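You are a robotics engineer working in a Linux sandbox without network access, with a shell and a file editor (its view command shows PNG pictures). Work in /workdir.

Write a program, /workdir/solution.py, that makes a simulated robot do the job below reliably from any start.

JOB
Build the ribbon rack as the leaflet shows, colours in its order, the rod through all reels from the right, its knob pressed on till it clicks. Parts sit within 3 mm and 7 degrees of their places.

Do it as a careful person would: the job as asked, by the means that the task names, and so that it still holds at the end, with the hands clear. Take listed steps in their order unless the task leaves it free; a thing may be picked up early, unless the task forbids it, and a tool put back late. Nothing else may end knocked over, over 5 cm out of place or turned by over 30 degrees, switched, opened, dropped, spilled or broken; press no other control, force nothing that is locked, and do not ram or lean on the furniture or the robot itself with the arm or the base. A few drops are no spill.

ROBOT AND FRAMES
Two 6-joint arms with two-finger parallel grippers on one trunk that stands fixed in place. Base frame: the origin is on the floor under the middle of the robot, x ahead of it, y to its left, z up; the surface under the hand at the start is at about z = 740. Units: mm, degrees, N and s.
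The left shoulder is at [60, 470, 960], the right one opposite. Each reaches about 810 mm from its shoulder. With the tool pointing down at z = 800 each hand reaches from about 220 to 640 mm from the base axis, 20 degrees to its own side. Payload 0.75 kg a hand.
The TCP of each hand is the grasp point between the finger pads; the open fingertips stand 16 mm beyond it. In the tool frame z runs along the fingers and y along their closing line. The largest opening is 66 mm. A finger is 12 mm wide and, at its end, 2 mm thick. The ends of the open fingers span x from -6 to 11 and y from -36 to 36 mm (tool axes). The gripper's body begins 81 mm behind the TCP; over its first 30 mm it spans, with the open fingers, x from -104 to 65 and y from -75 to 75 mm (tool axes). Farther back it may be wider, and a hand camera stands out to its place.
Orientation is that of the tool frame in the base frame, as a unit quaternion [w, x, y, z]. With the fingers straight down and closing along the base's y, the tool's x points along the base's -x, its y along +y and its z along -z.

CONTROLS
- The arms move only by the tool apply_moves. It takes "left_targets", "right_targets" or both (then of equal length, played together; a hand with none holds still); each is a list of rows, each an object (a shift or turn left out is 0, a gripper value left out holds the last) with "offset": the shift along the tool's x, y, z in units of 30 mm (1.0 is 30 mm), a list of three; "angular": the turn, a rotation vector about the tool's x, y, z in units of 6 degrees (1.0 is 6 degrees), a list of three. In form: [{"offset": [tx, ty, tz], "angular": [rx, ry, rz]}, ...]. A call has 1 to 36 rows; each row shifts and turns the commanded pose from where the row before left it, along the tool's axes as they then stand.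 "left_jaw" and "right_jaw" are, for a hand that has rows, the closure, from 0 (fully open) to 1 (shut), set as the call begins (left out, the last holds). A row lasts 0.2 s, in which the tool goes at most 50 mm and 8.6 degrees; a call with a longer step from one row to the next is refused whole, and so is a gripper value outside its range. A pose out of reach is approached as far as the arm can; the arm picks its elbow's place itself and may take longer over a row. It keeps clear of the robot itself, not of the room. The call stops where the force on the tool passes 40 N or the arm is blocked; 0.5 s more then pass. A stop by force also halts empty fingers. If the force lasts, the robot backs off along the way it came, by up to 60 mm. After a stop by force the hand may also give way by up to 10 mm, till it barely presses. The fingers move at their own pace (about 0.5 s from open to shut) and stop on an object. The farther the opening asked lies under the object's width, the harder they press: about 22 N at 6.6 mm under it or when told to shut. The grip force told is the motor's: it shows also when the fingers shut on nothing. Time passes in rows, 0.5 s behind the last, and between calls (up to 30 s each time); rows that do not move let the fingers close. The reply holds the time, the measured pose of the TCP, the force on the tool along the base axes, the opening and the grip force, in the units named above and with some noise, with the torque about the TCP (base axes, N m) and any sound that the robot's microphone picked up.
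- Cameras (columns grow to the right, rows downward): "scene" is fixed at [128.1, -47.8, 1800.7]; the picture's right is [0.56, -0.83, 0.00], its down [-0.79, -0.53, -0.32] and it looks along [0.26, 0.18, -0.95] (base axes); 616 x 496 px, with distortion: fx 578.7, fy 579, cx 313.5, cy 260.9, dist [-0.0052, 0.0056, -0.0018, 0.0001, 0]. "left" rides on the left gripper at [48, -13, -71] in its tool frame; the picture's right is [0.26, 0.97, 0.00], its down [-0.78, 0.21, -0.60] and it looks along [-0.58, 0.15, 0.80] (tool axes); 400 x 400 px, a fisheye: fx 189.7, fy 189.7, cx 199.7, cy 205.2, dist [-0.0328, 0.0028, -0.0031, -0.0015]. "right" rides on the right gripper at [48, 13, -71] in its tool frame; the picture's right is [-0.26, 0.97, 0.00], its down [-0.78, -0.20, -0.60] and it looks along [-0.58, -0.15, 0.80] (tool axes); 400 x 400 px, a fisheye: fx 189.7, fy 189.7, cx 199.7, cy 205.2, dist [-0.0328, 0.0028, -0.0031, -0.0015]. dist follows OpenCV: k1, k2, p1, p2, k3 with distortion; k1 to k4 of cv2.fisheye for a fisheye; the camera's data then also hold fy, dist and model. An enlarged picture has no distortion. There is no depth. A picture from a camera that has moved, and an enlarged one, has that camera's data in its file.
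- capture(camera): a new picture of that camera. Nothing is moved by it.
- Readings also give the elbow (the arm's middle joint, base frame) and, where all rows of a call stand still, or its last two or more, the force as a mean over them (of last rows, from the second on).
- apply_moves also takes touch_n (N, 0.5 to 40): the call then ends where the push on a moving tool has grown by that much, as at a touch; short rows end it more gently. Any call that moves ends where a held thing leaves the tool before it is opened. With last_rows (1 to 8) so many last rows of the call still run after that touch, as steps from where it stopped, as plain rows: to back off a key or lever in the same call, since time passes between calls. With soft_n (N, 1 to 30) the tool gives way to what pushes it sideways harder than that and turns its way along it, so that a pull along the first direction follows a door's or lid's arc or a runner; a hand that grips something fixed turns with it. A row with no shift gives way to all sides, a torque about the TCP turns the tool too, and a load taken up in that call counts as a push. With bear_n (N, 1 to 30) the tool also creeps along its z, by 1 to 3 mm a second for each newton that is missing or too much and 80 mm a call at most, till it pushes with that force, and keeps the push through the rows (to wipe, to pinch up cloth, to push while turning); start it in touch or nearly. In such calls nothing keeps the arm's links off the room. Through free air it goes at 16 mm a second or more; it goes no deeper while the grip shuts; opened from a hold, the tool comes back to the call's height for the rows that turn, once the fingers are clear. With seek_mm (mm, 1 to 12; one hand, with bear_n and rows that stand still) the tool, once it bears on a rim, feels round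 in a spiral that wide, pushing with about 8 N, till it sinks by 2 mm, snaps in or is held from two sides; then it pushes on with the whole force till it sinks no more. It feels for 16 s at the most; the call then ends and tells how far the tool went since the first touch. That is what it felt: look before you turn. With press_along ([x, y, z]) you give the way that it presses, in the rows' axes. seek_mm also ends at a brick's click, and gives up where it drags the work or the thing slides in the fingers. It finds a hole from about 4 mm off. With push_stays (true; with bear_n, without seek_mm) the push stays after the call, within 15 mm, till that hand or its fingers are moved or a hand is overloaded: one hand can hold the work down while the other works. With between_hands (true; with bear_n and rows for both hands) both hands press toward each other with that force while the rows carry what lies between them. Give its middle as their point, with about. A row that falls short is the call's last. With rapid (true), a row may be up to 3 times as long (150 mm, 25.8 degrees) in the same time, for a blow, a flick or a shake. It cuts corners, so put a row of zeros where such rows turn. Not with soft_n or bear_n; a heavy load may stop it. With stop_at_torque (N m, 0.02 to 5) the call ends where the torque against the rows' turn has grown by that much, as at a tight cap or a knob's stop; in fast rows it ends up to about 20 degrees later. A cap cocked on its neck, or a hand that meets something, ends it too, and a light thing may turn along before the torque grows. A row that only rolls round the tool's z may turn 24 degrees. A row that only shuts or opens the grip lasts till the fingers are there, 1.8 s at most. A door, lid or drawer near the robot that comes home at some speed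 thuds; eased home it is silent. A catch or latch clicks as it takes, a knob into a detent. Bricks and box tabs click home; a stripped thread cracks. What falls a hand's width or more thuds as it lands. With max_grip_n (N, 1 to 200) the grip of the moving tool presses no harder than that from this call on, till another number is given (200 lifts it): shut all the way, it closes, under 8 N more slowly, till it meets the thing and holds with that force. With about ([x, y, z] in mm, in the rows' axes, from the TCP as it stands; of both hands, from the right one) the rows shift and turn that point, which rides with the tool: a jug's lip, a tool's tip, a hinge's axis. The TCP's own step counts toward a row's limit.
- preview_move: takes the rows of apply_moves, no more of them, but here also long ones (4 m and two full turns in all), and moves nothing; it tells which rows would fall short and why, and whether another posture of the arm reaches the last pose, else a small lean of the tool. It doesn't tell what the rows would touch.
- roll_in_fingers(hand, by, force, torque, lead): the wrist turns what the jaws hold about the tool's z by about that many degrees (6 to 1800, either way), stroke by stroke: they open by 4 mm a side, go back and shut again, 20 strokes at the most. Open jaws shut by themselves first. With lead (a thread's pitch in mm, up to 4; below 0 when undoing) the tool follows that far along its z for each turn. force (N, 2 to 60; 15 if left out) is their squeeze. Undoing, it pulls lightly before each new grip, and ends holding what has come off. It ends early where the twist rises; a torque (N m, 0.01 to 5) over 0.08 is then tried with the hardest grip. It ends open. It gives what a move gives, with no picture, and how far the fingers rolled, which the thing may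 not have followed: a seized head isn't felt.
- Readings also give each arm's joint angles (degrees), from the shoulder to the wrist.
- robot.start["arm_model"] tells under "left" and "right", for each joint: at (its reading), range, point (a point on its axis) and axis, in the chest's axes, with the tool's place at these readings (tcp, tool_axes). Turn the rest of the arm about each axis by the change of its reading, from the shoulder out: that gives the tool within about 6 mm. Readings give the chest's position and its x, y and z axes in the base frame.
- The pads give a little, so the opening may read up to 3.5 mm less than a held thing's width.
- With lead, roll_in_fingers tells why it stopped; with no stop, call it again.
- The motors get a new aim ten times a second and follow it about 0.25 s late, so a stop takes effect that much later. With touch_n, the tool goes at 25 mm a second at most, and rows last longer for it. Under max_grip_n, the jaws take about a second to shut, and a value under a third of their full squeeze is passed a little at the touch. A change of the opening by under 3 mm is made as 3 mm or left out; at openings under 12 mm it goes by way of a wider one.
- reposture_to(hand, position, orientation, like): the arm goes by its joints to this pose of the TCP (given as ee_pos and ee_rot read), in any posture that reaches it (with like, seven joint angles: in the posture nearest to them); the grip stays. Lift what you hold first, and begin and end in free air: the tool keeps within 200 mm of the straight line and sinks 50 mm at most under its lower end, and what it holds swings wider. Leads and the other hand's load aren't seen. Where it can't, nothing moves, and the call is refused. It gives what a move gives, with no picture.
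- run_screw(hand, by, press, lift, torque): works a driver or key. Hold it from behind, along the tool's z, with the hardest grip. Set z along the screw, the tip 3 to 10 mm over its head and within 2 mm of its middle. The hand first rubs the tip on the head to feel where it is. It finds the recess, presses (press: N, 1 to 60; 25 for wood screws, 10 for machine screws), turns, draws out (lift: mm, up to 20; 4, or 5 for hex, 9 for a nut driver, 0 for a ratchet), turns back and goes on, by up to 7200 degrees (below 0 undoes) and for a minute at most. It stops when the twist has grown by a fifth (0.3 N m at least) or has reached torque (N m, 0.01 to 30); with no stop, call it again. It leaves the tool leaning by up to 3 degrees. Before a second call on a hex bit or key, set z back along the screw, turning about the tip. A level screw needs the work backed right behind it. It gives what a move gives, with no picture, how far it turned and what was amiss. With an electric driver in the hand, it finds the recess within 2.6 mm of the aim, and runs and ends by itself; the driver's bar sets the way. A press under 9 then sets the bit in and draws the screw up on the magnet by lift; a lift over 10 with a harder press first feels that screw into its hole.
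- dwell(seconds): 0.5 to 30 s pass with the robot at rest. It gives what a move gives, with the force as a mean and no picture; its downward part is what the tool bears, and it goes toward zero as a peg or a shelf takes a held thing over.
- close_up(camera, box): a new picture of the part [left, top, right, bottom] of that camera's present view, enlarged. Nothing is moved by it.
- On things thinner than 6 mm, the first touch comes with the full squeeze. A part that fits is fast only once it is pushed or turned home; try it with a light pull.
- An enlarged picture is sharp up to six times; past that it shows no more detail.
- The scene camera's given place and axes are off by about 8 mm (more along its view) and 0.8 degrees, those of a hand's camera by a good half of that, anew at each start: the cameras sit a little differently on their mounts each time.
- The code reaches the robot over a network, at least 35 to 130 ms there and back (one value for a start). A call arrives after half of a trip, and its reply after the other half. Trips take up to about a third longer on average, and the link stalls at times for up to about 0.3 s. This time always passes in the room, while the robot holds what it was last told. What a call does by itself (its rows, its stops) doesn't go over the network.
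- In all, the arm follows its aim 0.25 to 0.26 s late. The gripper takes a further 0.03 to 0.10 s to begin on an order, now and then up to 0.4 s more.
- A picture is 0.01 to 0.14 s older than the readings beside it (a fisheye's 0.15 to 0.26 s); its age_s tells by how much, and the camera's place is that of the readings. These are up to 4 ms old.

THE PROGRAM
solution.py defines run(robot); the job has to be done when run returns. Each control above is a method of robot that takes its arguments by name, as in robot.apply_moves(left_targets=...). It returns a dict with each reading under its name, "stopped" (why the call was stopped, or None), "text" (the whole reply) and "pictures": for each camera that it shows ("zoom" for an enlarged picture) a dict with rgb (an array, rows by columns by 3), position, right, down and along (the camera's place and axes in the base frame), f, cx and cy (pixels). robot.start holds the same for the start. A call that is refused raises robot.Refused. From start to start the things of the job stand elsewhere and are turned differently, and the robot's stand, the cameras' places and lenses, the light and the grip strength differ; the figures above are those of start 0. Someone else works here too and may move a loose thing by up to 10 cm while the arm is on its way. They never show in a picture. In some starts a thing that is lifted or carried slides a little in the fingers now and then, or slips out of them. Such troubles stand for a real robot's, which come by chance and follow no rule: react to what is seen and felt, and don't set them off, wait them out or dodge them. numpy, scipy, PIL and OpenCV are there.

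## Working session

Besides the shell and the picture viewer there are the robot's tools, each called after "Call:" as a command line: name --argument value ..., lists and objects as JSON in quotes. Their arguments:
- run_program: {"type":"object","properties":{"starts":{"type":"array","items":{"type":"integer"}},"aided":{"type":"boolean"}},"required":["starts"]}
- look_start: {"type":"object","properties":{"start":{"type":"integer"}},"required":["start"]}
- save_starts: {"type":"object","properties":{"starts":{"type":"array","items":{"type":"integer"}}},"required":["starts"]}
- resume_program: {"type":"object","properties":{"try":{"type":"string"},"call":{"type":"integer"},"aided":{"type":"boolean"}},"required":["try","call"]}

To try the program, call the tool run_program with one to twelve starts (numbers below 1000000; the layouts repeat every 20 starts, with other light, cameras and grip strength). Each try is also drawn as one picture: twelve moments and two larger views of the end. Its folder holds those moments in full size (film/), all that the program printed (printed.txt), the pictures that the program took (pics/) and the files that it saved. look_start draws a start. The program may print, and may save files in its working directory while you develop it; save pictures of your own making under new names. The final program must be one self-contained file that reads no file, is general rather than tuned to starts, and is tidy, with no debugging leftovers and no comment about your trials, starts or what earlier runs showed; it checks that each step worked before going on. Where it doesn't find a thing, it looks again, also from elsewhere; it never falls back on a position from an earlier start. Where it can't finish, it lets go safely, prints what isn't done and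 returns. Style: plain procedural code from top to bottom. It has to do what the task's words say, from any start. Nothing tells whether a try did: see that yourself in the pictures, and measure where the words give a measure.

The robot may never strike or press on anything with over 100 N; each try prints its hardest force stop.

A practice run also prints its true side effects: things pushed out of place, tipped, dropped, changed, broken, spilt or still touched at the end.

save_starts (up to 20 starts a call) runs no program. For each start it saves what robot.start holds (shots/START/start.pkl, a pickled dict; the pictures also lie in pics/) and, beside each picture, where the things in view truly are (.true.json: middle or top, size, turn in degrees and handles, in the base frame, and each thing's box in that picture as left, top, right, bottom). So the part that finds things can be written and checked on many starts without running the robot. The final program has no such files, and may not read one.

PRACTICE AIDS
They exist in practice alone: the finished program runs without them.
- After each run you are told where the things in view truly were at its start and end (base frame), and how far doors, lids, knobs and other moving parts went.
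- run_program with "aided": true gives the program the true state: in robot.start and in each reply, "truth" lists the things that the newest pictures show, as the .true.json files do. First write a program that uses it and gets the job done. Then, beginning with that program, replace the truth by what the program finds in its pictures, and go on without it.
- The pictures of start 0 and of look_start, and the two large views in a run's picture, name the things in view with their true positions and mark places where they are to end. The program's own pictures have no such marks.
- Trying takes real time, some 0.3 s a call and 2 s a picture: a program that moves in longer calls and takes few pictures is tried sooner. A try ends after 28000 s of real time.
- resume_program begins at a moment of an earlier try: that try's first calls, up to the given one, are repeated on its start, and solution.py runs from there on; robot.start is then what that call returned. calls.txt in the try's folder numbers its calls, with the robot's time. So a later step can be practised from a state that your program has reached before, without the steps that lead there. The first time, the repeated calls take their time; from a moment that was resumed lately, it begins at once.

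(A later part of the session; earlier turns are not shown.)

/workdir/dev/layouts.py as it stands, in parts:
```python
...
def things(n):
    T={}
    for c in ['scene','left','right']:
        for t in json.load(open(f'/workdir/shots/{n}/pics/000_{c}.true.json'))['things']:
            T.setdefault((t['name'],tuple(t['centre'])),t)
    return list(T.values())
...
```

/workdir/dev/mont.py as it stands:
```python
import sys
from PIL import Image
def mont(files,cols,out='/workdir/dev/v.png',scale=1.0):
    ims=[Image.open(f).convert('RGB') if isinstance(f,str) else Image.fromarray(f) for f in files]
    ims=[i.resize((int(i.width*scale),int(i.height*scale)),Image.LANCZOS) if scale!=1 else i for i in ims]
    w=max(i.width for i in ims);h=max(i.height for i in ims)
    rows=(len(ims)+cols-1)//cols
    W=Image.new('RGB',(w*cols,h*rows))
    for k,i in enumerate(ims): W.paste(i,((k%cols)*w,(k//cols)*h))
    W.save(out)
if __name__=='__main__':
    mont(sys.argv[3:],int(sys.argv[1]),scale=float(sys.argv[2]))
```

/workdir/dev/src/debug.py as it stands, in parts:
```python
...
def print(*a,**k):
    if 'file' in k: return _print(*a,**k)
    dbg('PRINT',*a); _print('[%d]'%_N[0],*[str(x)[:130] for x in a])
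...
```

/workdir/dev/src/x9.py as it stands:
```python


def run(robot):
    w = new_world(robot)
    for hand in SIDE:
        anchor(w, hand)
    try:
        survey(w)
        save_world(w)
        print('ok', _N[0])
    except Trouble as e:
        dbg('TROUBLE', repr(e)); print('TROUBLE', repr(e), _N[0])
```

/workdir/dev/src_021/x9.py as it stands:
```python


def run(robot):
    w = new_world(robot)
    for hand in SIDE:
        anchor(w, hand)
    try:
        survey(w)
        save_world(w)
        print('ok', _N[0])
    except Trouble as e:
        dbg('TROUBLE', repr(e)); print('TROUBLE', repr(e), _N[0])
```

```bash
cd /workdir/runs; for s in 0 10; do echo == $s; awk '/STEP centring/{f=1} /STEP laying the bar/{f=0} f' 022_start$s/log.txt | cut -c1-200 | head -50; done; grep CENTRED 022_start*/log.txt | cut -c1-260
```

```text
== 0
[364] STEP centring the rod
[365]   travel left at [397.1  93.6 957.1] miss [-0.1   1.51  0.31] [ 0.08  0.05 -0.12] room 121 w 65.6 9.9s
[366]   match left base n 251 m 0.64 odd 0.7 chg [-0.95  0.81 -0.59 -0.    0.17  0.31] sd [0.13 0.16 0.44 0.3  0.24 0.09] 0.8s
[366]   match left knob n 52 m 0.79 odd 7.6 chg [  0.93   4.98 -14.78   0.08  -5.01  -1.32] sd [0.92 1.19 2.24 0.87 1.17 0.99] 0.2s
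[366]   match left end 0 n 234 m 0.60 odd 1.4 chg [-0.22  0.05  0.48  0.04  1.38  0.09] sd [0.28 0.33 0.53 0.23 0.24 0.15] 0.2s
[366]   match left end 1 n 235 m 0.58 odd 4.7 chg [-0.15 -0.29  0.74  0.52 -1.64 -0.09] sd [0.41 0.26 0.5  0.19 0.35 0.18] 0.4s
[366]   match left reel 0 n 169 m 0.58 odd 8.1 chg [ 1.45  1.51 -0.84 -0.07 -2.54 -0.48] sd [0.34 0.37 0.65 0.21 0.65 0.46] 0.1s
[366]   match left reel 1 n 237 m 0.57 odd 5.0 chg [-1.67  1.28  0.56  0.01  0.6   1.14] sd [0.14 0.35 0.63 0.21 0.35 0.32] 0.1s
[366]   match left reel 2 n 168 m 0.69 odd 4.2 chg [-1.57  1.37 -0.09 -0.03 -0.68 -0.14] sd [0.29 0.34 0.62 0.21 0.6  0.42] 0.1s
[366]   match left reel 3 n 138 m 0.68 odd 6.0 chg [-1.    1.68  0.27 -0.02 -0.81 -0.46] sd [0.36 0.33 0.62 0.21 0.64 0.49] 0.0s
[366]   match left reel 4 n 120 m 0.69 odd 4.7 chg [-0.37  1.52  0.37 -0.01 -0.54 -0.4 ] sd [0.43 0.32 0.62 0.21 0.64 0.56] 0.0s
[368]   settle right True 2 from [-3.68  0.    0.  ] [0. 0. 0.] to [-0.3   0.39 -0.2 ] [-0.02 -0.1   0.17]
[369]   match left base n 245 m 0.60 odd 0.1 chg [ 0.33 -0.34 -0.03  0.01  0.04  0.  ] sd [0.13 0.13 0.32 0.21 0.19 0.09] 1.1s
[369]   match left knob n 58 m 0.70 odd 1.0 chg [-1.12  0.87 -2.31  0.   -1.09 -0.32] sd [1.   1.21 2.28 1.04 1.13 0.92] 0.1s
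[369]   match left end 0 n 231 m 0.59 odd 5.5 chg [-0.3   0.24  0.34 -0.03 -3.76  0.08] sd [0.32 0.29 0.43 0.19 0.27 0.16] 0.2s
[369]   match left end 1 n 232 m 0.57 odd 10.2 chg [-0.34 -0.47  0.22  0.46 -3.1  -0.14] sd [0.41 0.26 0.44 0.19 0.34 0.17] 0.3s
[369]   match left reel 0 n 257 m 0.50 odd 6.5 chg [-1.6   1.14 -0.07 -0.02 -2.67 -1.  ] sd [0.28 0.37 0.63 0.19 0.6  0.44] 0.2s
[369]   match left reel 1 n 234 m 0.71 odd 9.2 chg [-1.65  1.33  0.73 -0.02 -3.09  0.17] sd [0.1  0.36 0.66 0.19 0.3  0.29] 0.1s
[369]   match left reel 2 n 114 m 0.68 odd 9.5 chg [-2.03  1.25  0.46 -0.01 -3.42  0.31] sd [0.25 0.35 0.65 0.19 0.58 0.42] 0.1s
[369]   match left reel 3 n 111 m 0.59 odd 17.0 chg [-4.17  1.94  0.53 -0.01 -3.39  0.77] sd [0.4  0.37 0.65 0.19 0.79 0.6 ] 0.1s
[369]   match left reel 4 n 76 m 0.60 odd 5.8 chg [-1.62  1.45  0.62  0.   -0.92  0.81] sd [0.47 0.32 0.61 0.19 0.98 0.69] 0.1s
[371]   settle right True 2 from [ 4.42 -0.    0.  ] [0. 0. 0.] to [-0.45  1.3   2.32] [0.34 0.52 0.25]
[372]   match left base n 250 m 0.62 odd 0.1 chg [ 0.18 -0.48 -0.01  0.01  0.05  0.07] sd [0.12 0.12 0.29 0.19 0.18 0.09] 0.3s
[372]   match left knob n 47 m 0.83 odd 0.9 chg [-0.77  1.2   2.81 -0.01  0.56 -0.6 ] sd [1.08 1.29 2.44 1.2  1.12 0.88] 0.1s
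[372]   match left end 0 n 236 m 0.61 odd 8.7 chg [-0.13  0.29  0.22 -0.01  5.68  0.01] sd [0.28 0.31 0.41 0.19 0.23 0.15] 0.1s
[372]   match left end 1 n 232 m 0.61 odd 11.3 chg [ 0.36  0.19  0.21 -0.15  5.84  0.07] sd [0.44 0.24 0.37 0.17 0.36 0.17] 0.1s
[372]   match left reel 0 n 126 m 0.59 odd 4.7 chg [ 2.84  0.95 -0.58 -0.03 -0.67 -1.  ] sd [0.35 0.36 0.62 0.18 0.7  0.51] 0.1s
[372]   match left reel 1 n 222 m 0.60 odd 1.8 chg [ 0.44  0.97 -0.16 -0.02 -0.02  0.21] sd [0.24 0.32 0.59 0.18 0.55 0.41] 0.1s
[372]   match left reel 2 n 202 m 0.66 odd 1.1 chg [ 0.33  0.51 -0.58 -0.03 -0.08 -0.22] sd [0.32 0.33 0.6  0.18 0.62 0.43] 0.2s
[372]   match left reel 3 n 178 m 0.64 odd 0.3 chg [ 0.19  0.3  -0.2  -0.01  0.12 -0.11] sd [0.38 0.31 0.6  0.18 0.62 0.45] 0.1s
[372]   match left reel 4 n 173 m 0.67 odd 0.4 chg [ 0.68 -0.23 -0.11  0.   -0.38 -0.56] sd [0.43 0.3  0.57 0.18 0.58 0.42] 0.1s
[373]   settle right True 1 from [ 0.65  0.   -0.  ] [0. 0. 0.] to [ 0.31  0.13 -0.3 ] [-0. -0.  0.]
[374]   match left base n 267 m 0.63 odd 0.4 chg [-0.01 -0.14 -0.16  0.01  0.06  0.07] sd [0.12 0.12 0.25 0.18 0.16 0.09] 0.4s
[374]   match left knob n 53 m 0.84 odd 0.5 chg [-0.73  1.19 -2.18  0.01 -0.86 -0.51] sd [1.07 1.2  2.27 1.34 1.09 0.83] 0.0s
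[374]   match left end 0 n 235 m 0.61 odd 0.9 chg [-0.1   0.26  0.18  0.04  1.05 -0.03] sd [0.27 0.32 0.39 0.19 0.23 0.14] 0.1s
[374]   match left end 1 n 232 m 0.61 odd 0.4 chg [0.15 0.11 0.16 0.02 0.45 0.03] sd [0.45 0.24 0.35 0.16 0.36 0.17] 0.1s
[374]   match left reel 0 n 96 m 0.56 odd 4.2 chg [ 3.52  0.73  0.04 -0.    0.6  -0.36] sd [0.36 0.37 0.64 0.18 0.82 0.58] 0.1s
[374]   match left reel 1 n 221 m 0.56 odd 2.5 chg [ 0.73  1.11  0.15 -0.01 -0.27  0.35] sd [0.22 0.32 0.6  0.18 0.53 0.39] 0.0s
[374]   match left reel 2 n 221 m 0.67 odd 1.2 chg [ 0.79  0.64 -0.39 -0.02 -0.3  -0.32] sd [0.27 0.32 0.59 0.18 0.57 0.41] 0.1s
[374]   match left reel 3 n 184 m 0.68 odd 0.3 chg [ 0.62  0.28 -0.02 -0.    0.   -0.23] sd [0.38 0.29 0.6  0.18 0.59 0.44] 0.1s
[374]   match left reel 4 n 178 m 0.67 odd 0.8 chg [ 1.19 -0.26 -0.02  0.01 -0.43 -0.76] sd [0.42 0.29 0.57 0.18 0.58 0.42] 0.0s
[375]   jaw right 42 41.8 0.0
[376]   move right at [407.8 -56.3 831.8] miss [ 0.31 -0.64  0.44] [-0.05 -0.03 -0.21] F [2.4, 3.0, -1.3] w 41.8
[376]   CENTRED {'end 0': 0.1, 'end 1': 0.2, 'divider 0': 0.0, 'divider 1': 0.1, 'divider 2': 0.0, 'divider 3': -0.0, 'reel 0': 3.4, 'reel 1': 0.7, 'reel 2': 0.8, 'reel 3': 0.6, 'reel 4': 1.2, 'rod': 
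== 10
[345] STEP centring the rod
[346]   travel left at [440.3  68.9 958.4] miss [-0.38  1.55 -1.34] [-0.01  0.21 -0.13] room 78 w 65.5 17.5s
[347]   match left base n 263 m 0.65 odd 1.0 chg [-0.74 -0.41 -0.98 -0.05  0.18  0.13] sd [0.14 0.16 0.46 0.3  0.25 0.09] 0.6s
[347]   match left knob n 49 m 0.79 odd 2.2 chg [-0.97  2.35 -5.67  0.05 -2.34 -0.75] sd [0.95 1.19 2.29 1.23 1.2  1.01] 0.0s
[347]   match left end 0 n 231 m 0.60 odd 2.2 chg [-0.19 -0.1   0.39  0.02  2.19  0.2 ] sd [0.3  0.29 0.53 0.21 0.27 0.16] 0.1s
[347]   match left end 1 n 233 m 0.64 odd 4.9 chg [ 0.38  0.21  0.83 -0.18 -3.17  0.04] sd [0.4  0.27 0.46 0.19 0.32 0.18] 0.4s
[347]   match left reel 0 n 215 m 0.47 odd 12.4 chg [-1.69  1.69  0.15 -0.03 -3.76 -0.97] sd [0.34 0.39 0.66 0.2  0.68 0.46] 0.1s
[347]   match left reel 1 n 219 m 0.80 odd 13.3 chg [-2.69  1.82  0.92  0.01 -2.88  0.64] sd [0.1  0.38 0.7  0.2  0.29 0.27] 0.1s
[347]   match left reel 2 n 113 m 0.62 odd 11.9 chg [-3.59  2.09  0.49 -0.02 -0.57  0.16] sd [0.26 0.35 0.66 0.2  0.61 0.43] 0.1s
[347]   match left reel 3 n 111 m 0.53 odd 11.1 chg [-4.25  1.79  0.44 -0.01 -0.88 -0.41] sd [0.41 0.34 0.65 0.2  0.8  0.63] 0.1s
[347]   match left reel 4 n 110 m 0.68 odd 15.6 chg [-4.14  1.88  0.59 -0.   -3.14  0.54] sd [0.41 0.31 0.63 0.2  0.77 0.56] 0.1s
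[351]   settle right True 4 from [-1.42 -0.    0.  ] [0. 0. 0.] to [-0.21 -0.   -0.73] [-0.13 -0.19  0.02]
[352]   match left base n 239 m 0.66 odd 0.9 chg [ 0.24 -0.51 -0.29  0.03  0.08 -0.13] sd [0.13 0.12 0.32 0.2  0.19 0.09] 0.4s
[352]   match left knob n 52 m 0.78 odd 1.6 chg [-1.41  1.47 -4.5   0.01 -1.69 -0.63] sd [1.04 1.18 2.27 1.35 1.15 0.93] 0.0s
[352]   match left end 0 n 231 m 0.60 odd 1.5 chg [-0.13  0.12  0.26  0.06 -1.19  0.16] sd [0.32 0.27 0.42 0.18 0.28 0.16] 0.1s
[352]   match left end 1 n 233 m 0.65 odd 6.9 chg [ 0.35  0.6   0.55 -0.11 -2.14  0.14] sd [0.39 0.27 0.4  0.18 0.3  0.16] 0.1s
[352]   match left reel 0 n 236 m 0.64 odd 24.8 chg [-6.32  1.04  0.47  0.    3.75  3.78] sd [0.11 0.43 0.67 0.19 0.31 0.32] 0.1s
[352]   match left reel 1 n 221 m 0.79 odd 14.1 chg [-2.82  1.84  1.04  0.02 -2.84  0.8 ] sd [0.1  0.37 0.67 0.19 0.29 0.27] 0.1s
[352]   match left reel 2 n 113 m 0.61 odd 12.2 chg [-3.74  2.09  0.5  -0.01  0.07 -0.41] sd [0.26 0.35 0.64 0.19 0.61 0.42] 0.1s
[352]   match left reel 3 n 111 m 0.59 odd 12.3 chg [-3.78  2.02  0.47 -0.02  1.21 -0.23] sd [0.4  0.34 0.64 0.19 0.77 0.62] 0.1s
[352]   match left reel 4 n 110 m 0.67 odd 13.5 chg [-3.65  1.88  0.24 -0.01 -2.86 -0.24] sd [0.42 0.31 0.61 0.19 0.77 0.56] 0.1s
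[355]   settle right True 3 from [ 4.8  0.  -0. ] [0. 0. 0.] to [0.25 0.71 2.99] [0.37 0.23 0.21]
[356]   match left base n 260 m 0.63 odd 1.4 chg [ 0.09 -0.69 -0.31  0.03  0.1  -0.12] sd [0.13 0.12 0.29 0.19 0.17 0.09] 0.4s
[356]   match left knob n 47 m 0.84 odd 0.8 chg [-0.87  1.29  1.25 -0.01  0.1  -0.59] sd [1.1  1.29 2.49 1.48 1.14 0.89] 0.0s
[356]   match left end 0 n 235 m 0.62 odd 5.0 chg [0.06 0.16 0.16 0.04 4.24 0.11] sd [0.3  0.29 0.4  0.18 0.25 0.15] 0.1s
[356]   match left end 1 n 232 m 0.64 odd 6.3 chg [-0.15  0.   -0.07  0.2   4.23 -0.09] sd [0.42 0.25 0.36 0.17 0.33 0.17] 0.1s
[356]   match left reel 0 n 161 m 0.70 odd 6.0 chg [ 2.34  1.35 -0.24 -0.03 -1.54 -0.8 ] sd [0.32 0.34 0.61 0.18 0.64 0.43] 0.1s
[356]   match left reel 1 n 250 m 0.69 odd 4.1 chg [ 0.68  1.3   0.21 -0.   -1.08 -0.74] sd [0.17 0.32 0.6  0.18 0.44 0.32] 0.1s
[356]   match left reel 2 n 215 m 0.67 odd 1.8 chg [-0.03  0.92 -0.22 -0.02  0.53 -0.04] sd [0.3  0.32 0.6  0.18 0.61 0.41] 0.1s
[356]   match left reel 3 n 176 m 0.68 odd 2.8 chg [-0.12  1.17  0.03 -0.02  0.64  0.47] sd [0.38 0.31 0.58 0.18 0.63 0.44] 0.1s
[356]   match left reel 4 n 148 m 0.73 odd 2.2 chg [ 0.    1.01 -0.32 -0.02  0.39 -0.43] sd [0.41 0.29 0.56 0.18 0.58 0.42] 0.1s
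[357]   settle right True 1 from [1.48 0.   0.  ] [0. 0. 0.] to [-0.48  1.24 -0.4 ] [ 0.15 -0.17  0.52]
[358]   match left base n 253 m 0.67 odd 0.3 chg [ 0.06 -0.25 -0.13  0.02  0.05  0.04] sd [0.12 0.12 0.26 0.18 0.16 0.08] 0.4s
[358]   match left knob n 51 m 0.85 odd 0.4 chg [-0.81  0.37 -1.94  0.02 -0.75 -0.21] sd [1.1  1.25 2.4  1.59 1.11 0.85] 0.1s
[358]   match left end 0 n 235 m 0.62 odd 3.1 chg [-0.2   0.24  0.15  0.    3.2  -0.01] sd [0.28 0.3  0.39 0.18 0.23 0.15] 0.1s
[358]   match left end 1 n 232 m 0.64 odd 0.5 chg [-0.08  0.15  0.04  0.1   0.21 -0.03] sd [0.43 0.25 0.35 0.16 0.33 0.17] 0.1s
[358]   match left reel 0 n 95 m 0.63 odd 6.7 chg [ 3.81  1.1   0.25 -0.    1.25 -0.54] sd [0.34 0.36 0.63 0.18 0.78 0.55] 0.0s
[358]   match left reel 1 n 189 m 0.56 odd 3.7 chg [ 1.69  1.25  0.15 -0.02 -0.34 -0.3 ] sd [0.25 0.32 0.6  0.18 0.57 0.44] 0.1s
[358]   match left reel 2 n 245 m 0.71 odd 2.0 chg [ 1.85  0.69 -0.18 -0.01 -0.04 -0.78] sd [0.14 0.33 0.61 0.18 0.37 0.3 ] 0.1s
[358]   match left reel 3 n 172 m 0.69 odd 1.4 chg [ 1.63  0.59  0.03 -0.    0.45 -0.07] sd [0.35 0.3  0.59 0.18 0.6  0.44] 0.0s
[358]   match left reel 4 n 160 m 0.70 odd 1.0 chg [ 1.58  0.24 -0.13  0.    0.57 -0.53] sd [0.41 0.29 0.58 0.17 0.55 0.4 ] 0.0s
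[359]   jaw right 42 42.1 0.1
[360]   move right at [445.4 -84.7 828. ] miss [3.02 1.46 2.21] [ 0.27 -0.26  0.04] F [1.6, 0.6, -1.9] w 42.1
[360]   CENTRED {'end 0': 0.5, 'end 1': 0.9, 'divider 0': 0.1, 'divider 1': 0.0, 'divider 2': 0.1, 'divider 3': 0.1, 'reel 0': 3.6, 'reel 1': 1.6, 'reel 2': 1.8, 'reel 3': 1.6, 'reel 4': 1.5, 'rod': -
022_start0/log.txt:[376]   CENTRED {'end 0': 0.1, 'end 1': 0.2, 'divider 0': 0.0, 'divider 1': 0.1, 'divider 2': 0.0, 'divider 3': -0.0, 'reel 0': 3.4, 'reel 1': 0.7, 'reel 2': 0.8, 'reel 3': 0.6, 'reel 4': 1.2, 'rod': -1.2, 'knob': -0.6}
022_start10/log.txt:[360]   CENTRED {'end 0': 0.5, 'end 1': 0.9, 'divider 0': 0.1, 'divider 1': 0.0, 'divider 2': 0.1, 'divider 3': 0.1, 'reel 0': 3.6, 'reel 1': 1.6, 'reel 2': 1.8, 'reel 3': 1.6, 'reel 4': 1.5, 'rod': -0.5, 'knob': -0.1}
022_start13/log.txt:[340]   CENTRED {'end 0': 0.4, 'end 1': 0.3, 'divider 0': 0.1, 'divider 1': -0.1, 'divider 2': 0.0, 'divider 3': 0.0, 'reel 0': 2.3, 'reel 1': 0.8, 'reel 2': 0.8, 'reel 3': 0.3, 'reel 4': 0.4, 'rod': -0.9, 'knob': -0.5}
022_start14/log.txt:[391]   CENTRED {'end 0': 0.2, 'end 1': 1.1, 'divider 0': -0.1, 'divider 1': -0.1, 'divider 2': -0.0, 'divider 3': 0.0, 'reel 0': 4.9, 'reel 1': 1.4, 'reel 2': 3.2, 'reel 3': 2.5, 'reel 4': 2.4, 'rod': -2.0, 'knob': -0.2}
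022_start2/log.txt:[357]   CENTRED {'end 0': -0.0, 'end 1': 0.6, 'divider 0': 0.1, 'divider 1': 0.2, 'divider 2': 0.0, 'divider 3': 0.3, 'reel 0': 5.1, 'reel 1': 1.7, 'reel 2': 1.3, 'reel 3': 1.1, 'reel 4': 0.5, 'rod': 1.3, 'knob': 1.4}
022_start3/log.txt:[356]   CENTRED {'end 0': 0.7, 'end 1': 0.6, 'divider 0': -0.1, 'divider 1': 0.1, 'divider 2': 0.1, 'divider 3': -0.1, 'reel 0': 3.5, 'reel 1': 1.3, 'reel 2': 0.4, 'reel 3': 0.5, 'reel 4': 0.6, 'rod': -1.2, 'knob': -0.7}
022_start4/log.txt:[368]   CENTRED {'end 0': 0.4, 'end 1': 0.6, 'divider 0': -0.2, 'divider 1': -0.1, 'divider 2': 0.0, 'divider 3': 0.0, 'reel 0': 4.0, 'reel 1': 2.2, 'reel 2': 1.6, 'reel 3': 0.8, 'reel 4': 1.3, 'rod': -1.7, 'knob': -0.8}
022_start5/log.txt:[359]   CENTRED {'end 0': 0.6, 'end 1': 0.8, 'divider 0': 0.1, 'divider 1': 0.2, 'divider 2': 0.3, 'divider 3': 0.2, 'reel 0': 4.8, 'reel 1': 2.9, 'reel 2': 2.4, 'reel 3': 1.2, 'reel 4': 1.6, 'rod': -0.9, 'knob': -0.4}
022_start9/log.txt:[338]   CENTRED {'end 0': 0.7, 'end 1': 0.4, 'divider 0': 0.0, 'divider 1': 0.2, 'divider 2': 0.1, 'divider 3': 0.0, 'reel 0': 3.3, 'reel 1': 1.9, 'reel 2': 1.3, 'reel 3': 1.2, 'reel 4': 1.0, 'rod': -0.9, 'knob': -0.3}
```

```bash
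cd /workdir/dev; cat t_sim.py; cat lib.py; cat ed.py; cat t_plan.py; ls ../runs/022_start1 | head -30; grep -n "FIND\|FOUND\|likely" ../runs/022_start1/log.txt | cut -c1-200 | head -30
```

```text
# offline check: a fake robot that answers close_up from the start picture
from lib import *
import cv2,os
g=lib('geo','shape','parts','fit','belief','room','move','grip','site','find','steps'); os.makedirs('/tmp/sim',exist_ok=True); os.chdir('/tmp/sim')
exec(open("/workdir/dev/src/x9.py").read(),g); exec(open('/workdir/dev/src/debug.py').read(),g)
class R:
    def close_up(s,camera,box):
        p=dict(s.start['pictures'][camera]); l,t,r,b=box; k=min(616/(r-l),496/(b-t))
        p['rgb']=cv2.resize(p['rgb'][t:b,l:r],None,fx=k,fy=k,interpolation=cv2.INTER_CUBIC); p['f']*=k; p['cx']=(p['cx']-l+.5)*k-.5; p['cy']=(p['cy']-t+.5)*k-.5
        return {'pictures':{'zoom':p}}
g['LEAST']=.3; g['cameras']=lambda *a: iter(['scene'])
r=R(); r.start=pickle.load(open(f'/workdir/shots/{sys.argv[1]}/start.pkl','rb')); w=g['new_world'](r)
try: g['survey'](w)
except g['Trouble'] as e: print(e)
print(w['colour']); print({n:w['value'][n][0,3] for n in g['REELS'] if n in w['value']})
import pickle,sys,numpy as np
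np.set_printoptions(precision=2,suppress=True,linewidth=200)
def lib(*mods):
    g={}
    for m in mods: exec(compile(open('/workdir/dev/src/%s.py'%m).read(),m+'.py','exec'),g)
    return g
def sub(f,a,b,c=1):
    s=open('/workdir/dev/src/'+f).read(); assert s.count(a)>=1,(f,a); open('/workdir/dev/src/'+f,'w').write(s.replace(a,b) if c==0 else s.replace(a,b,c))
from lib import *
import time, layouts
g=lib('geo','shape','parts','fit','belief','room','move','grip','find','handle','site','steps','main','truth'); globals().update({k:v for k,v in g.items() if not k.startswith('__')})
def world(n):
    class R: start=pickle.load(open(f'/workdir/shots/{n}/start.pkl','rb'))
    w=new_world(R); init_truth(w,layouts.things(n))
    fence=w['patch']; table=((WORKTOP[:, :2] @ fence[:, :2].T + fence[:, 2]).max(axis=1) < 30).reshape(WORKTOP_CELLS).astype(np.uint8)
    w["table"] = 5 * cv2.distanceTransform(np.pad(table, 1), cv2.DIST_L2, 3)[1:-1, 1:-1]
    return w
def lay(w,name,lie,x,y,yaw):
    L=turn(EZ,yaw)@lie; T=shift(x,y,TABLE-apply(L,body_of(name)['skin'])[:,2].min())@L; hang(w,name,None,T,spread_of(1,1))
if __name__=='__main__':
    w=world(int(sys.argv[1]))
    t=time.time(); s=choose_site(w); print('site',None if s is None else (s[:2,3],yaw_of(s)),time.time()-t)
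    for name in SEAT:
        hand,grips=fitting_grips(name); t=time.time()
        print(name,[int(easiest(hand,name,where(w,name),gr,standing(w,(name,)))[0]) for gr in grips],'%.1fs'%(time.time()-t))
    x,y=float(sys.argv[2]),float(sys.argv[3])
    for name in ('divider 1','end 0','reel 2','knob','rod','bar'):
        keep=(w['parent'][name],w['value'][name])
        for lie in STABLE.get(kind_of(name),[shift()]):
          for yaw in (20,130,260):
            lay(w,name,lie,x,y,yaw); hand,grips=fitting_grips(name); out=[]; t=time.time()
            for _ in range(4):
                others=standing(w,(name,))
                if max(easiest(hand,name,where(w,name),gr,others)[0] for gr in grips)>2: out.append('ok'); break
                try: h,gr,tw,T=plan_shift(w,name,others,lambda T: any(easiest(hand,name,T,k,others)[0]>15 for k in grips))
                except Trouble as e: out.append('FAIL'); break
                out.append('%s z%.2f>%.2f %s up%s'%(h[0],(where(w,name)@tw@gr)[2,2],(T@gr)[2,2],T[:2,3].round(),T[2,:3].round().astype(int))); hang(w,name,None,T,spread_of(1,1))
            print(name,lie[2,:3].round().astype(int),yaw,out,'%.1fs'%(time.time()-t))
        hang(w,name,*keep,spread_of(1,1))
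calls.txt
film
film.png
log.txt
ov_0006_s_0.jpg
ov_0008_s_1.jpg
ov_0009_s_2.jpg
ov_0010_s_3.jpg
ov_0011_s_4.jpg
ov_0012_s_5.jpg
ov_0016_s_6.jpg
pics
printed.txt
solution.py
w_0.pkl
w_12.pkl
w_14.pkl
w_2.pkl
3:[2] FIND leaflet
6:[5]   likely 20 [(0.82, [601.0, -9.0, 740.0], -98), (0.67, [591.0, 1.0, 740.0], -98), (0.58, [600.0, -4.0, 740.0], -94)] 1.7s
12:[6] FOUND leaflet scene [585.8  16.6 743.2] yaw -96.8 up [-0.01  0.01  1.  ]
13:[6] FIND base
14:[7]   likely 65 [(0.76, [310.0, -20.0, 740.0], -12), (0.74, [310.0, -25.0, 740.0], -12), (0.72, [315.0, -15.0, 740.0], 163)] 15.4s
20:[8] FOUND base scene [322.9 -23.3 740. ] yaw 166.8 up [0. 0. 1.]
21:[8] FIND stand
23:[9]   likely 71 [(0.64, [470.0, 195.0, 740.0], -109), (0.59, [475.0, 190.0, 740.0], -109), (0.58, [475.0, 200.0, 740.0], 67)] 34.0s
29:[10] FOUND stand scene [472.3 193.7 739.9] yaw -110.7 up [-0.  0.  1.]
36:[10] FIND cradle
39:[11]   likely 77 [(0.41, [270.0, 385.0, 740.0], -83), (0.4, [270.0, 380.0, 740.0], -83), (0.38, [275.0, 325.0, 740.0], 99)] 39.1s
45:[12] FOUND cradle scene [270.8 379.4 740.1] yaw -81.5 up [ 0. -0.  1.]
49:[14] FIND leaflet
50:[15]   likely 20 [(0.83, [591.0, -9.0, 740.0], -98), (0.73, [601.0, -19.0, 740.0], -98), (0.48, [600.0, -14.0, 740.0], -94)] 3.4s
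56:[16] FOUND leaflet scene [585.2   6.9 748.9] yaw -97.4 up [-0.01  0.03  1.  ]
57:[16] FIND base
```

```bash
cd /workdir/dev; sed -n 36,48p ../runs/022_start1/log.txt | cut -c1-200; ls ../runs/022_start1/pics; python3 mont.py 2 1.0 ../runs/022_start1/pics/011*.png ../runs/022_start1/ov_0012_s_5.jpg; cat t_find.py | head -40
```

```text
[10] FIND cradle
[11]   match scene stand n 441 m 0.58 odd 1.5 chg [ 0.1   0.33  0.02 -0.   -0.04  0.01] sd [0.4  0.37 0.49 0.14 0.12 0.12] 0.1s
[11]   match scene base n 957 m 0.63 odd 0.7 chg [-0.19  0.04  0.08 -0.02  0.01  0.02] sd [0.28 0.66 0.52 0.13 0.13 0.15] 0.2s
[11]   likely 77 [(0.41, [270.0, 385.0, 740.0], -83), (0.4, [270.0, 380.0, 740.0], -83), (0.38, [275.0, 325.0, 740.0], 99)] 39.1s
[12]   match scene cradle n 1629 m 0.62 odd 0.6 chg [ 5.47 -0.04  0.49 -0.03  0.04  1.55] sd [0.58 0.12 0.71 0.16 0.13 0.08] 3.6s
[12]   match scene cradle n 1633 m 0.62 odd 0.6 chg [-5.48  0.03  0.49  0.03 -0.03  1.55] sd [0.58 0.12 0.71 0.16 0.13 0.08] 1.1s
[12]   match scene cradle n 1630 m 0.62 odd 0.8 chg [25.3  -2.48  0.52 -0.03  0.04  1.55] sd [0.59 0.12 0.73 0.16 0.13 0.08] 1.1s
[12]   match scene cradle n 1630 m 0.62 odd 0.8 chg [-25.3    2.47   0.52   0.03  -0.03   1.55] sd [0.59 0.12 0.73 0.16 0.13 0.08] 1.0s
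[12]   match scene cradle n 1630 m 0.62 odd 0.8 chg [25.3  -2.48  0.52 -0.03  0.04  1.55] sd [0.59 0.12 0.73 0.16 0.13 0.08] 1.1s
[12] FOUND cradle scene [270.8 379.4 740.1] yaw -81.5 up [ 0. -0.  1.]
[12] PRINT Trouble while finding the parts: the ribbons' colours cannot be made out
[12] REGROUP
[14] STEP finding the parts
000_left.json
000_left.png
000_right.json
000_right.png
000_scene.json
000_scene.png
006_zoom.json
006_zoom.png
007_zoom.json
007_zoom.png
009_zoom.json
009_zoom.png
010_zoom.json
010_zoom.png
012_zoom.json
012_zoom.png
013_zoom.json
013_zoom.png
015_zoom.json
015_zoom.png
016_zoom.json
016_zoom.png
020_zoom.json
020_zoom.png
021_zoom.json
021_zoom.png
022_zoom.json
022_zoom.png
from lib import *
from layouts import things
import cv2, json, time
from mont import mont
g=lib('geo','shape','parts','fit','belief','room','move','grip','site','find','truth'); globals().update(g)
class R: pass
S=SHAPES
G={'base':(S['base'],['pink'],[np.eye(4)],6),
 'stand':(joined([(S['stand'],np.zeros(3))]+[(S['end' if abs(x)==100 else 'divider'],np.array([x,0,6.])) for x in range(-100,101,40)]),['wood'],[np.eye(4)],6),
 'cradle':(joined([(S['cradle'],np.zeros(3))]+[(S['reel'],np.array([x,0,38.])) for x in range(-108,109,54)]),RIBBONS,[np.eye(4)],6),
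 'rest':(joined([(S['rest'],np.zeros(3)),(S['rod'],np.array([70,30,20.]))]),['wood','gold'],[np.eye(4)],8),
 'bar':(S['bar'],['brown'],[shift(z=6),shift(z=22)],5),'knob':(S['knob'],['black'],[shift(z=10)@turn(EY,90)],360),
 'leaflet':(S['leaflet'],['white'],[np.eye(4)],4)}
ims=[]
for n in map(int,sys.argv[1:]):
    r=R(); r.start=pickle.load(open(f'../shots/{n}/start.pkl','rb'))
    w=new_world(r)
    try: init_truth(w,things(n))
    except Exception as e: print(n,'truth',repr(e)); continue
    cam='scene'
    pic=r.start['pictures'][cam]; view=prepare(pic); back=inv(where(w,cam+' camera'))
    layers=against_table(view,back); im=pic['rgb'].copy(); line='%2d'%n
    for name,(shape,cols,lies,step) in G.items():
        t=time.time()
        shade=cv2.GaussianBlur(likeness(layers,cols),(0,0),1.0)
        spots=BACKGROUND if name=='leaflet' else WORKTOP
        mid=apply(lies[0],shape['corners']).mean(0)
        px=project(view,apply(back,spots+[0,0,mid[2]] if name!='leaflet' else spots+[30,0,50]))
        keep=in_picture(view,px)&(sample(cv2.blur(shade,(7,7)),px[None])[0]>.25)
        L=[turn(EZ,a)@l for l in lies for a in (range(-180,180,step) if name!='leaflet' else range(-120,-60,4))]
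        c=likely_poses(view,back,shape,shade,edge_maps(view,5),L,spots[keep]) if keep.any() else []
        if not c: line+=' %s none'%name; continue
        for u in project(view,apply(back@c[0][1],outline(shape,inv(back@c[0][1])[:3,3])[0][::3])): cv2.circle(im,(int(u[0]),int(u[1])),0,(0,255,0),-1)
        if name=='leaflet': line+=' leaflet %.2f %s %.0f'%(c[0][0],c[0][1][:2,3],yaw_of(c[0][1])); continue
        T=where(w,name); d=np.array([np.linalg.norm(x[1][:2,3]-T[:2,3]) for x in c]); 
        tr=[x[0] for x,e in zip(c,d) if e<35]; fa=[x[0] for x,e in zip(c,d) if e>60]
        line+=' %s %.2f/%.2f(%d,%.0fs)'%(name,max(tr,default=0),max(fa,default=0),wrap(yaw_of(c[0][1])-yaw_of(T)) if name!='knob' else 0,time.time()-t)
    print(line,flush=True); ims.append(im)
mont(ims,3,'v%s.png'%sys.argv[1])Traceback (most recent call last):
  File "/workdir/dev/mont.py", line 12, in <module>
    mont(sys.argv[3:],int(sys.argv[1]),scale=float(sys.argv[2]))
    ~~~~^^^^^^^^^^^^^^^^^^^^^^^^^^^^^^^^^^^^^^^^^^^^^^^^^^^^^^^^
  File "/workdir/dev/mont.py", line 4, in mont
    ims=[Image.open(f).convert('RGB') if isinstance(f,str) else Image.fromarray(f) for f in files]
         ~~~~~~~~~~^^^
    fp = builtins.open(filename, "rb")
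FileNotFoundError: [Errno 2] No such file or directory: '../runs/022_start1/pics/011*.png'
```

View /workdir/dev/v.png

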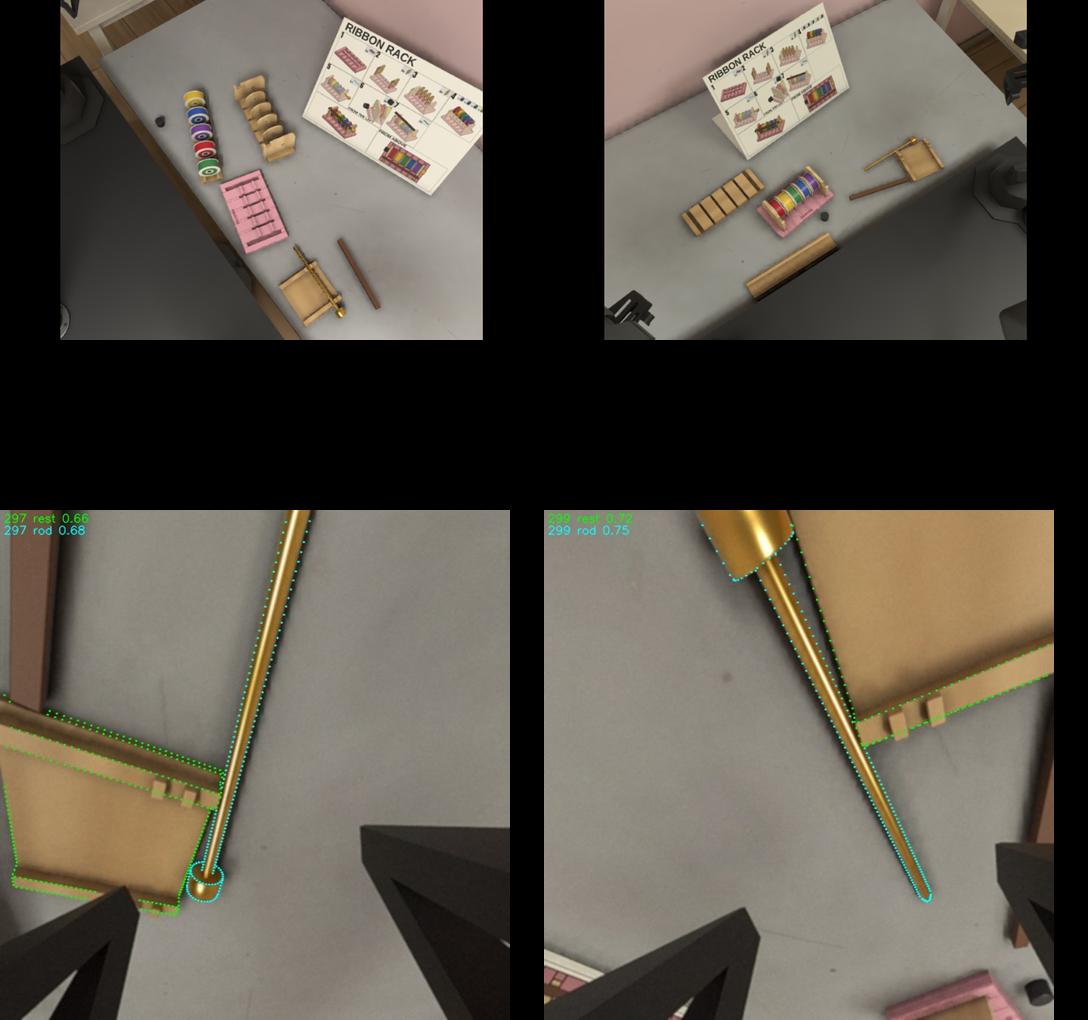

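```bash
cd /workdir/dev; python3 mont.py 2 0.9 ../runs/022_start1/pics/012_zoom.png ../runs/022_start1/ov_0012_s_5.jpg; python3 - <<'E'
from PIL import Image
print(Image.open('/workdir/runs/022_start1/pics/012_zoom.png').size)
E
python3 -c "
import layouts
for t in layouts.things(1): print(t['name'],t.get('centre'),t.get('yaw'))" | grep reel
```

```text
(616, 500)
red satin reel [297.0, 277.0, 778.0] 100.0
yellow satin reel [269.0, 437.0, 778.0] 100.0
green satin reel [307.0, 224.0, 778.0] 100.0
blue satin reel [279.0, 384.0, 778.0] 100.0
purple satin reel [288.0, 331.0, 778.0] 100.0
reel rod [371.0, -322.0, 760.0] -20.0
```

View /workdir/dev/v.png

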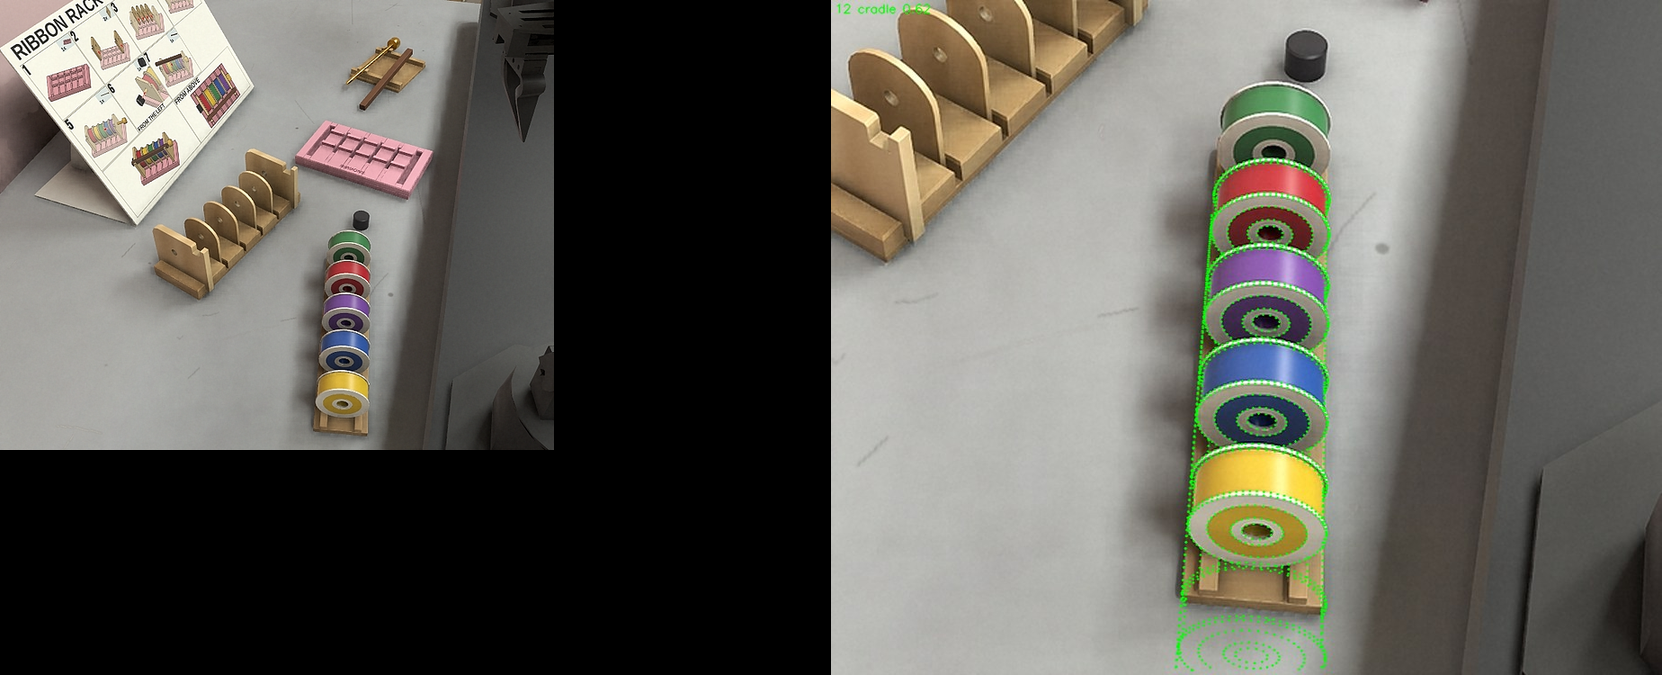

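```bash
cd /workdir/runs; for f in 0[12]*/log.txt; do grep -H -B4 "STOPPED.*left the tool" $f | grep -v " match " | cut -c1-210; done | tail -60; grep -n "SITE\|PRINT" 022_start7/log.txt | cut -c1-160 | head -12
```

```text
020_start1/log.txt-[141]   settle left True 0 from [-1.77 -0.51  0.22] [-0.17  0.06 -0.09] to [-1.77 -0.51  0.22] [-0.17  0.06 -0.09]
020_start1/log.txt-[142]   jaw left 0 2.7 33.1
020_start1/log.txt-[143]   move left at [500.3 261.8 847.2] miss [0.03 0.42 1.22] [ 0.07 -0.25  0.12] F [-0.3, 1.1, -2.1] w 2.7
020_start1/log.txt:[144] STOPPED stopped in row 5 (left hand): the held thing left the tool; the commanded pose is now the measured one
020_start3/log.txt-[201]   settle left True 0 from [ 0.04  0.46 -0.21] [-0.47  0.12 -0.18] to [ 0.04  0.46 -0.21] [-0.47  0.12 -0.18]
020_start3/log.txt-[202]   jaw left 0 56.8 33.2
020_start3/log.txt-[203]   move left at [317.9 412.4 817.8] miss [ 0.95 -2.    1.44] [-0.01 -0.14 -0.19] F [0.3, -1.0, -2.6] w 56.8
020_start3/log.txt:[204] STOPPED stopped in row 5 (left hand): the held thing left the tool; the commanded pose is now the measured one
022_start14/log.txt-[92]   settle left True 0 from [-0.89 -0.23 -0.26] [ 0.45 -0.28  0.17] to [-0.89 -0.23 -0.26] [ 0.45 -0.28  0.17]
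022_start14/log.txt-[93]   jaw left 0 8.3 26.5
022_start14/log.txt-[94]   move left at [457.5 311.6 848.4] miss [1.41 0.11 2.01] [ 0.01 -0.08  0.2 ] F [-0.6, -0.4, -2.7] w 8.3
022_start14/log.txt:[95] STOPPED stopped in row 5 (left hand): the held thing left the tool; the commanded pose is now the measured one
--
022_start14/log.txt-[397]   settle right True 0 from [-0.71  0.9   0.44] [ 0.27 -0.43  0.02] to [-0.71  0.9   0.44] [ 0.27 -0.43  0.02]
022_start14/log.txt-[398]   jaw right 0 10.9 25.9
022_start14/log.txt-[399]   move right at [ 377.8 -410.9  804.5] miss [ 1.08 -0.07  1.02] [ 0.06 -0.21 -0.11] F [-0.5, 0.3, -2.2] w 10.9
022_start14/log.txt:[400] STOPPED stopped in row 5 (right hand): the held thing left the tool; the commanded pose is now the measured one
022_start4/log.txt-[170]   settle left True 0 from [ 0.52 -0.75 -0.19] [ 0.16 -0.01  0.07] to [ 0.52 -0.75 -0.19] [ 0.16 -0.01  0.07]
022_start4/log.txt-[171]   jaw left 0 57.0 26.0
022_start4/log.txt-[172]   move left at [340.8 250.7 817.4] miss [ 0.75 -0.56  1.74] [-0.2  -0.32 -0.17] F [-0.1, -0.3, -1.6] w 57.0
022_start4/log.txt:[173] STOPPED stopped in row 11 (left hand): the held thing left the tool; the commanded pose is now the measured one
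022_start5/log.txt-[32]   move right at [435.1 -21.  774.3] miss [ 0.68  0.33 -0.64] [ 0.25 -0.04 -0.04] F [0.2, -1.0, 5.0] w 57.8
022_start5/log.txt-[33]   settle right True 0 from [-0.11 -1.3   0.58] [-0.01 -0.26  0.11] to [-0.11 -1.3   0.58] [-0.01 -0.26  0.11]
022_start5/log.txt-[34]   jaw right 0 41.8 28.8
022_start5/log.txt:[36] STOPPED stopped in row 14 (right hand): the held thing left the tool; the commanded pose is now the measured one
022_start6/log.txt-[283]   settle right True 1 from [-0.72  2.46  0.08] [-0.29  0.1   0.33] to [-0.86  0.81 -0.62] [-0.33  0.1   0.17]
022_start6/log.txt-[284]   jaw right 0 22.7 30.5
022_start6/log.txt-[285]   move right at [ 318.9 -434.4  798.1] miss [ 1.67 -0.29  1.39] [-0.04 -0.27 -0.18] F [0.3, 0.7, -3.4] w 22.4
022_start6/log.txt:[286] STOPPED stopped in row 8 (right hand): the held thing left the tool; the commanded pose is now the measured one
80:[19] SITE (array([370., -50.]), np.float64(-115.0)) now [474.72 -68.49] 11.048642563277221
107:[43] SITE (array([320., -40.]), np.float64(-105.00000000000001)) now [471.85 -65.88] 11.344073114987951
118:[54] SITE (array([320., -40.]), np.float64(-105.00000000000001)) now [466.9  -70.06] 10.861956186989449
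130:[65] SITE (array([320., -40.]), np.float64(-105.00000000000001)) now [316.79 -43.93] -104.61125183140815
143:[77] SITE (array([320., -40.]), np.float64(-105.00000000000001)) now [315.76 -40.3 ] -105.05736684531325
144:[77] PRINT Trouble while laying the base: no hand can bring the base within reach
147:[80] SITE (array([320., -40.]), np.float64(-105.00000000000001)) now [315.76 -40.3 ] -105.05736684531325
148:[80] PRINT Trouble while laying the base: no hand can bring the base within reach
150:[82] SITE (array([320., -40.]), np.float64(-105.00000000000001)) now [315.76 -40.3 ] -105.05736684531325
151:[82] PRINT Trouble while laying the base: no hand can bring the base within reach
153:[84] SITE (array([320., -40.]), np.float64(-105.00000000000001)) now [315.76 -40.3 ] -105.05736684531325
154:[84] PRINT Trouble while laying the base: no hand can bring the base within reach
```

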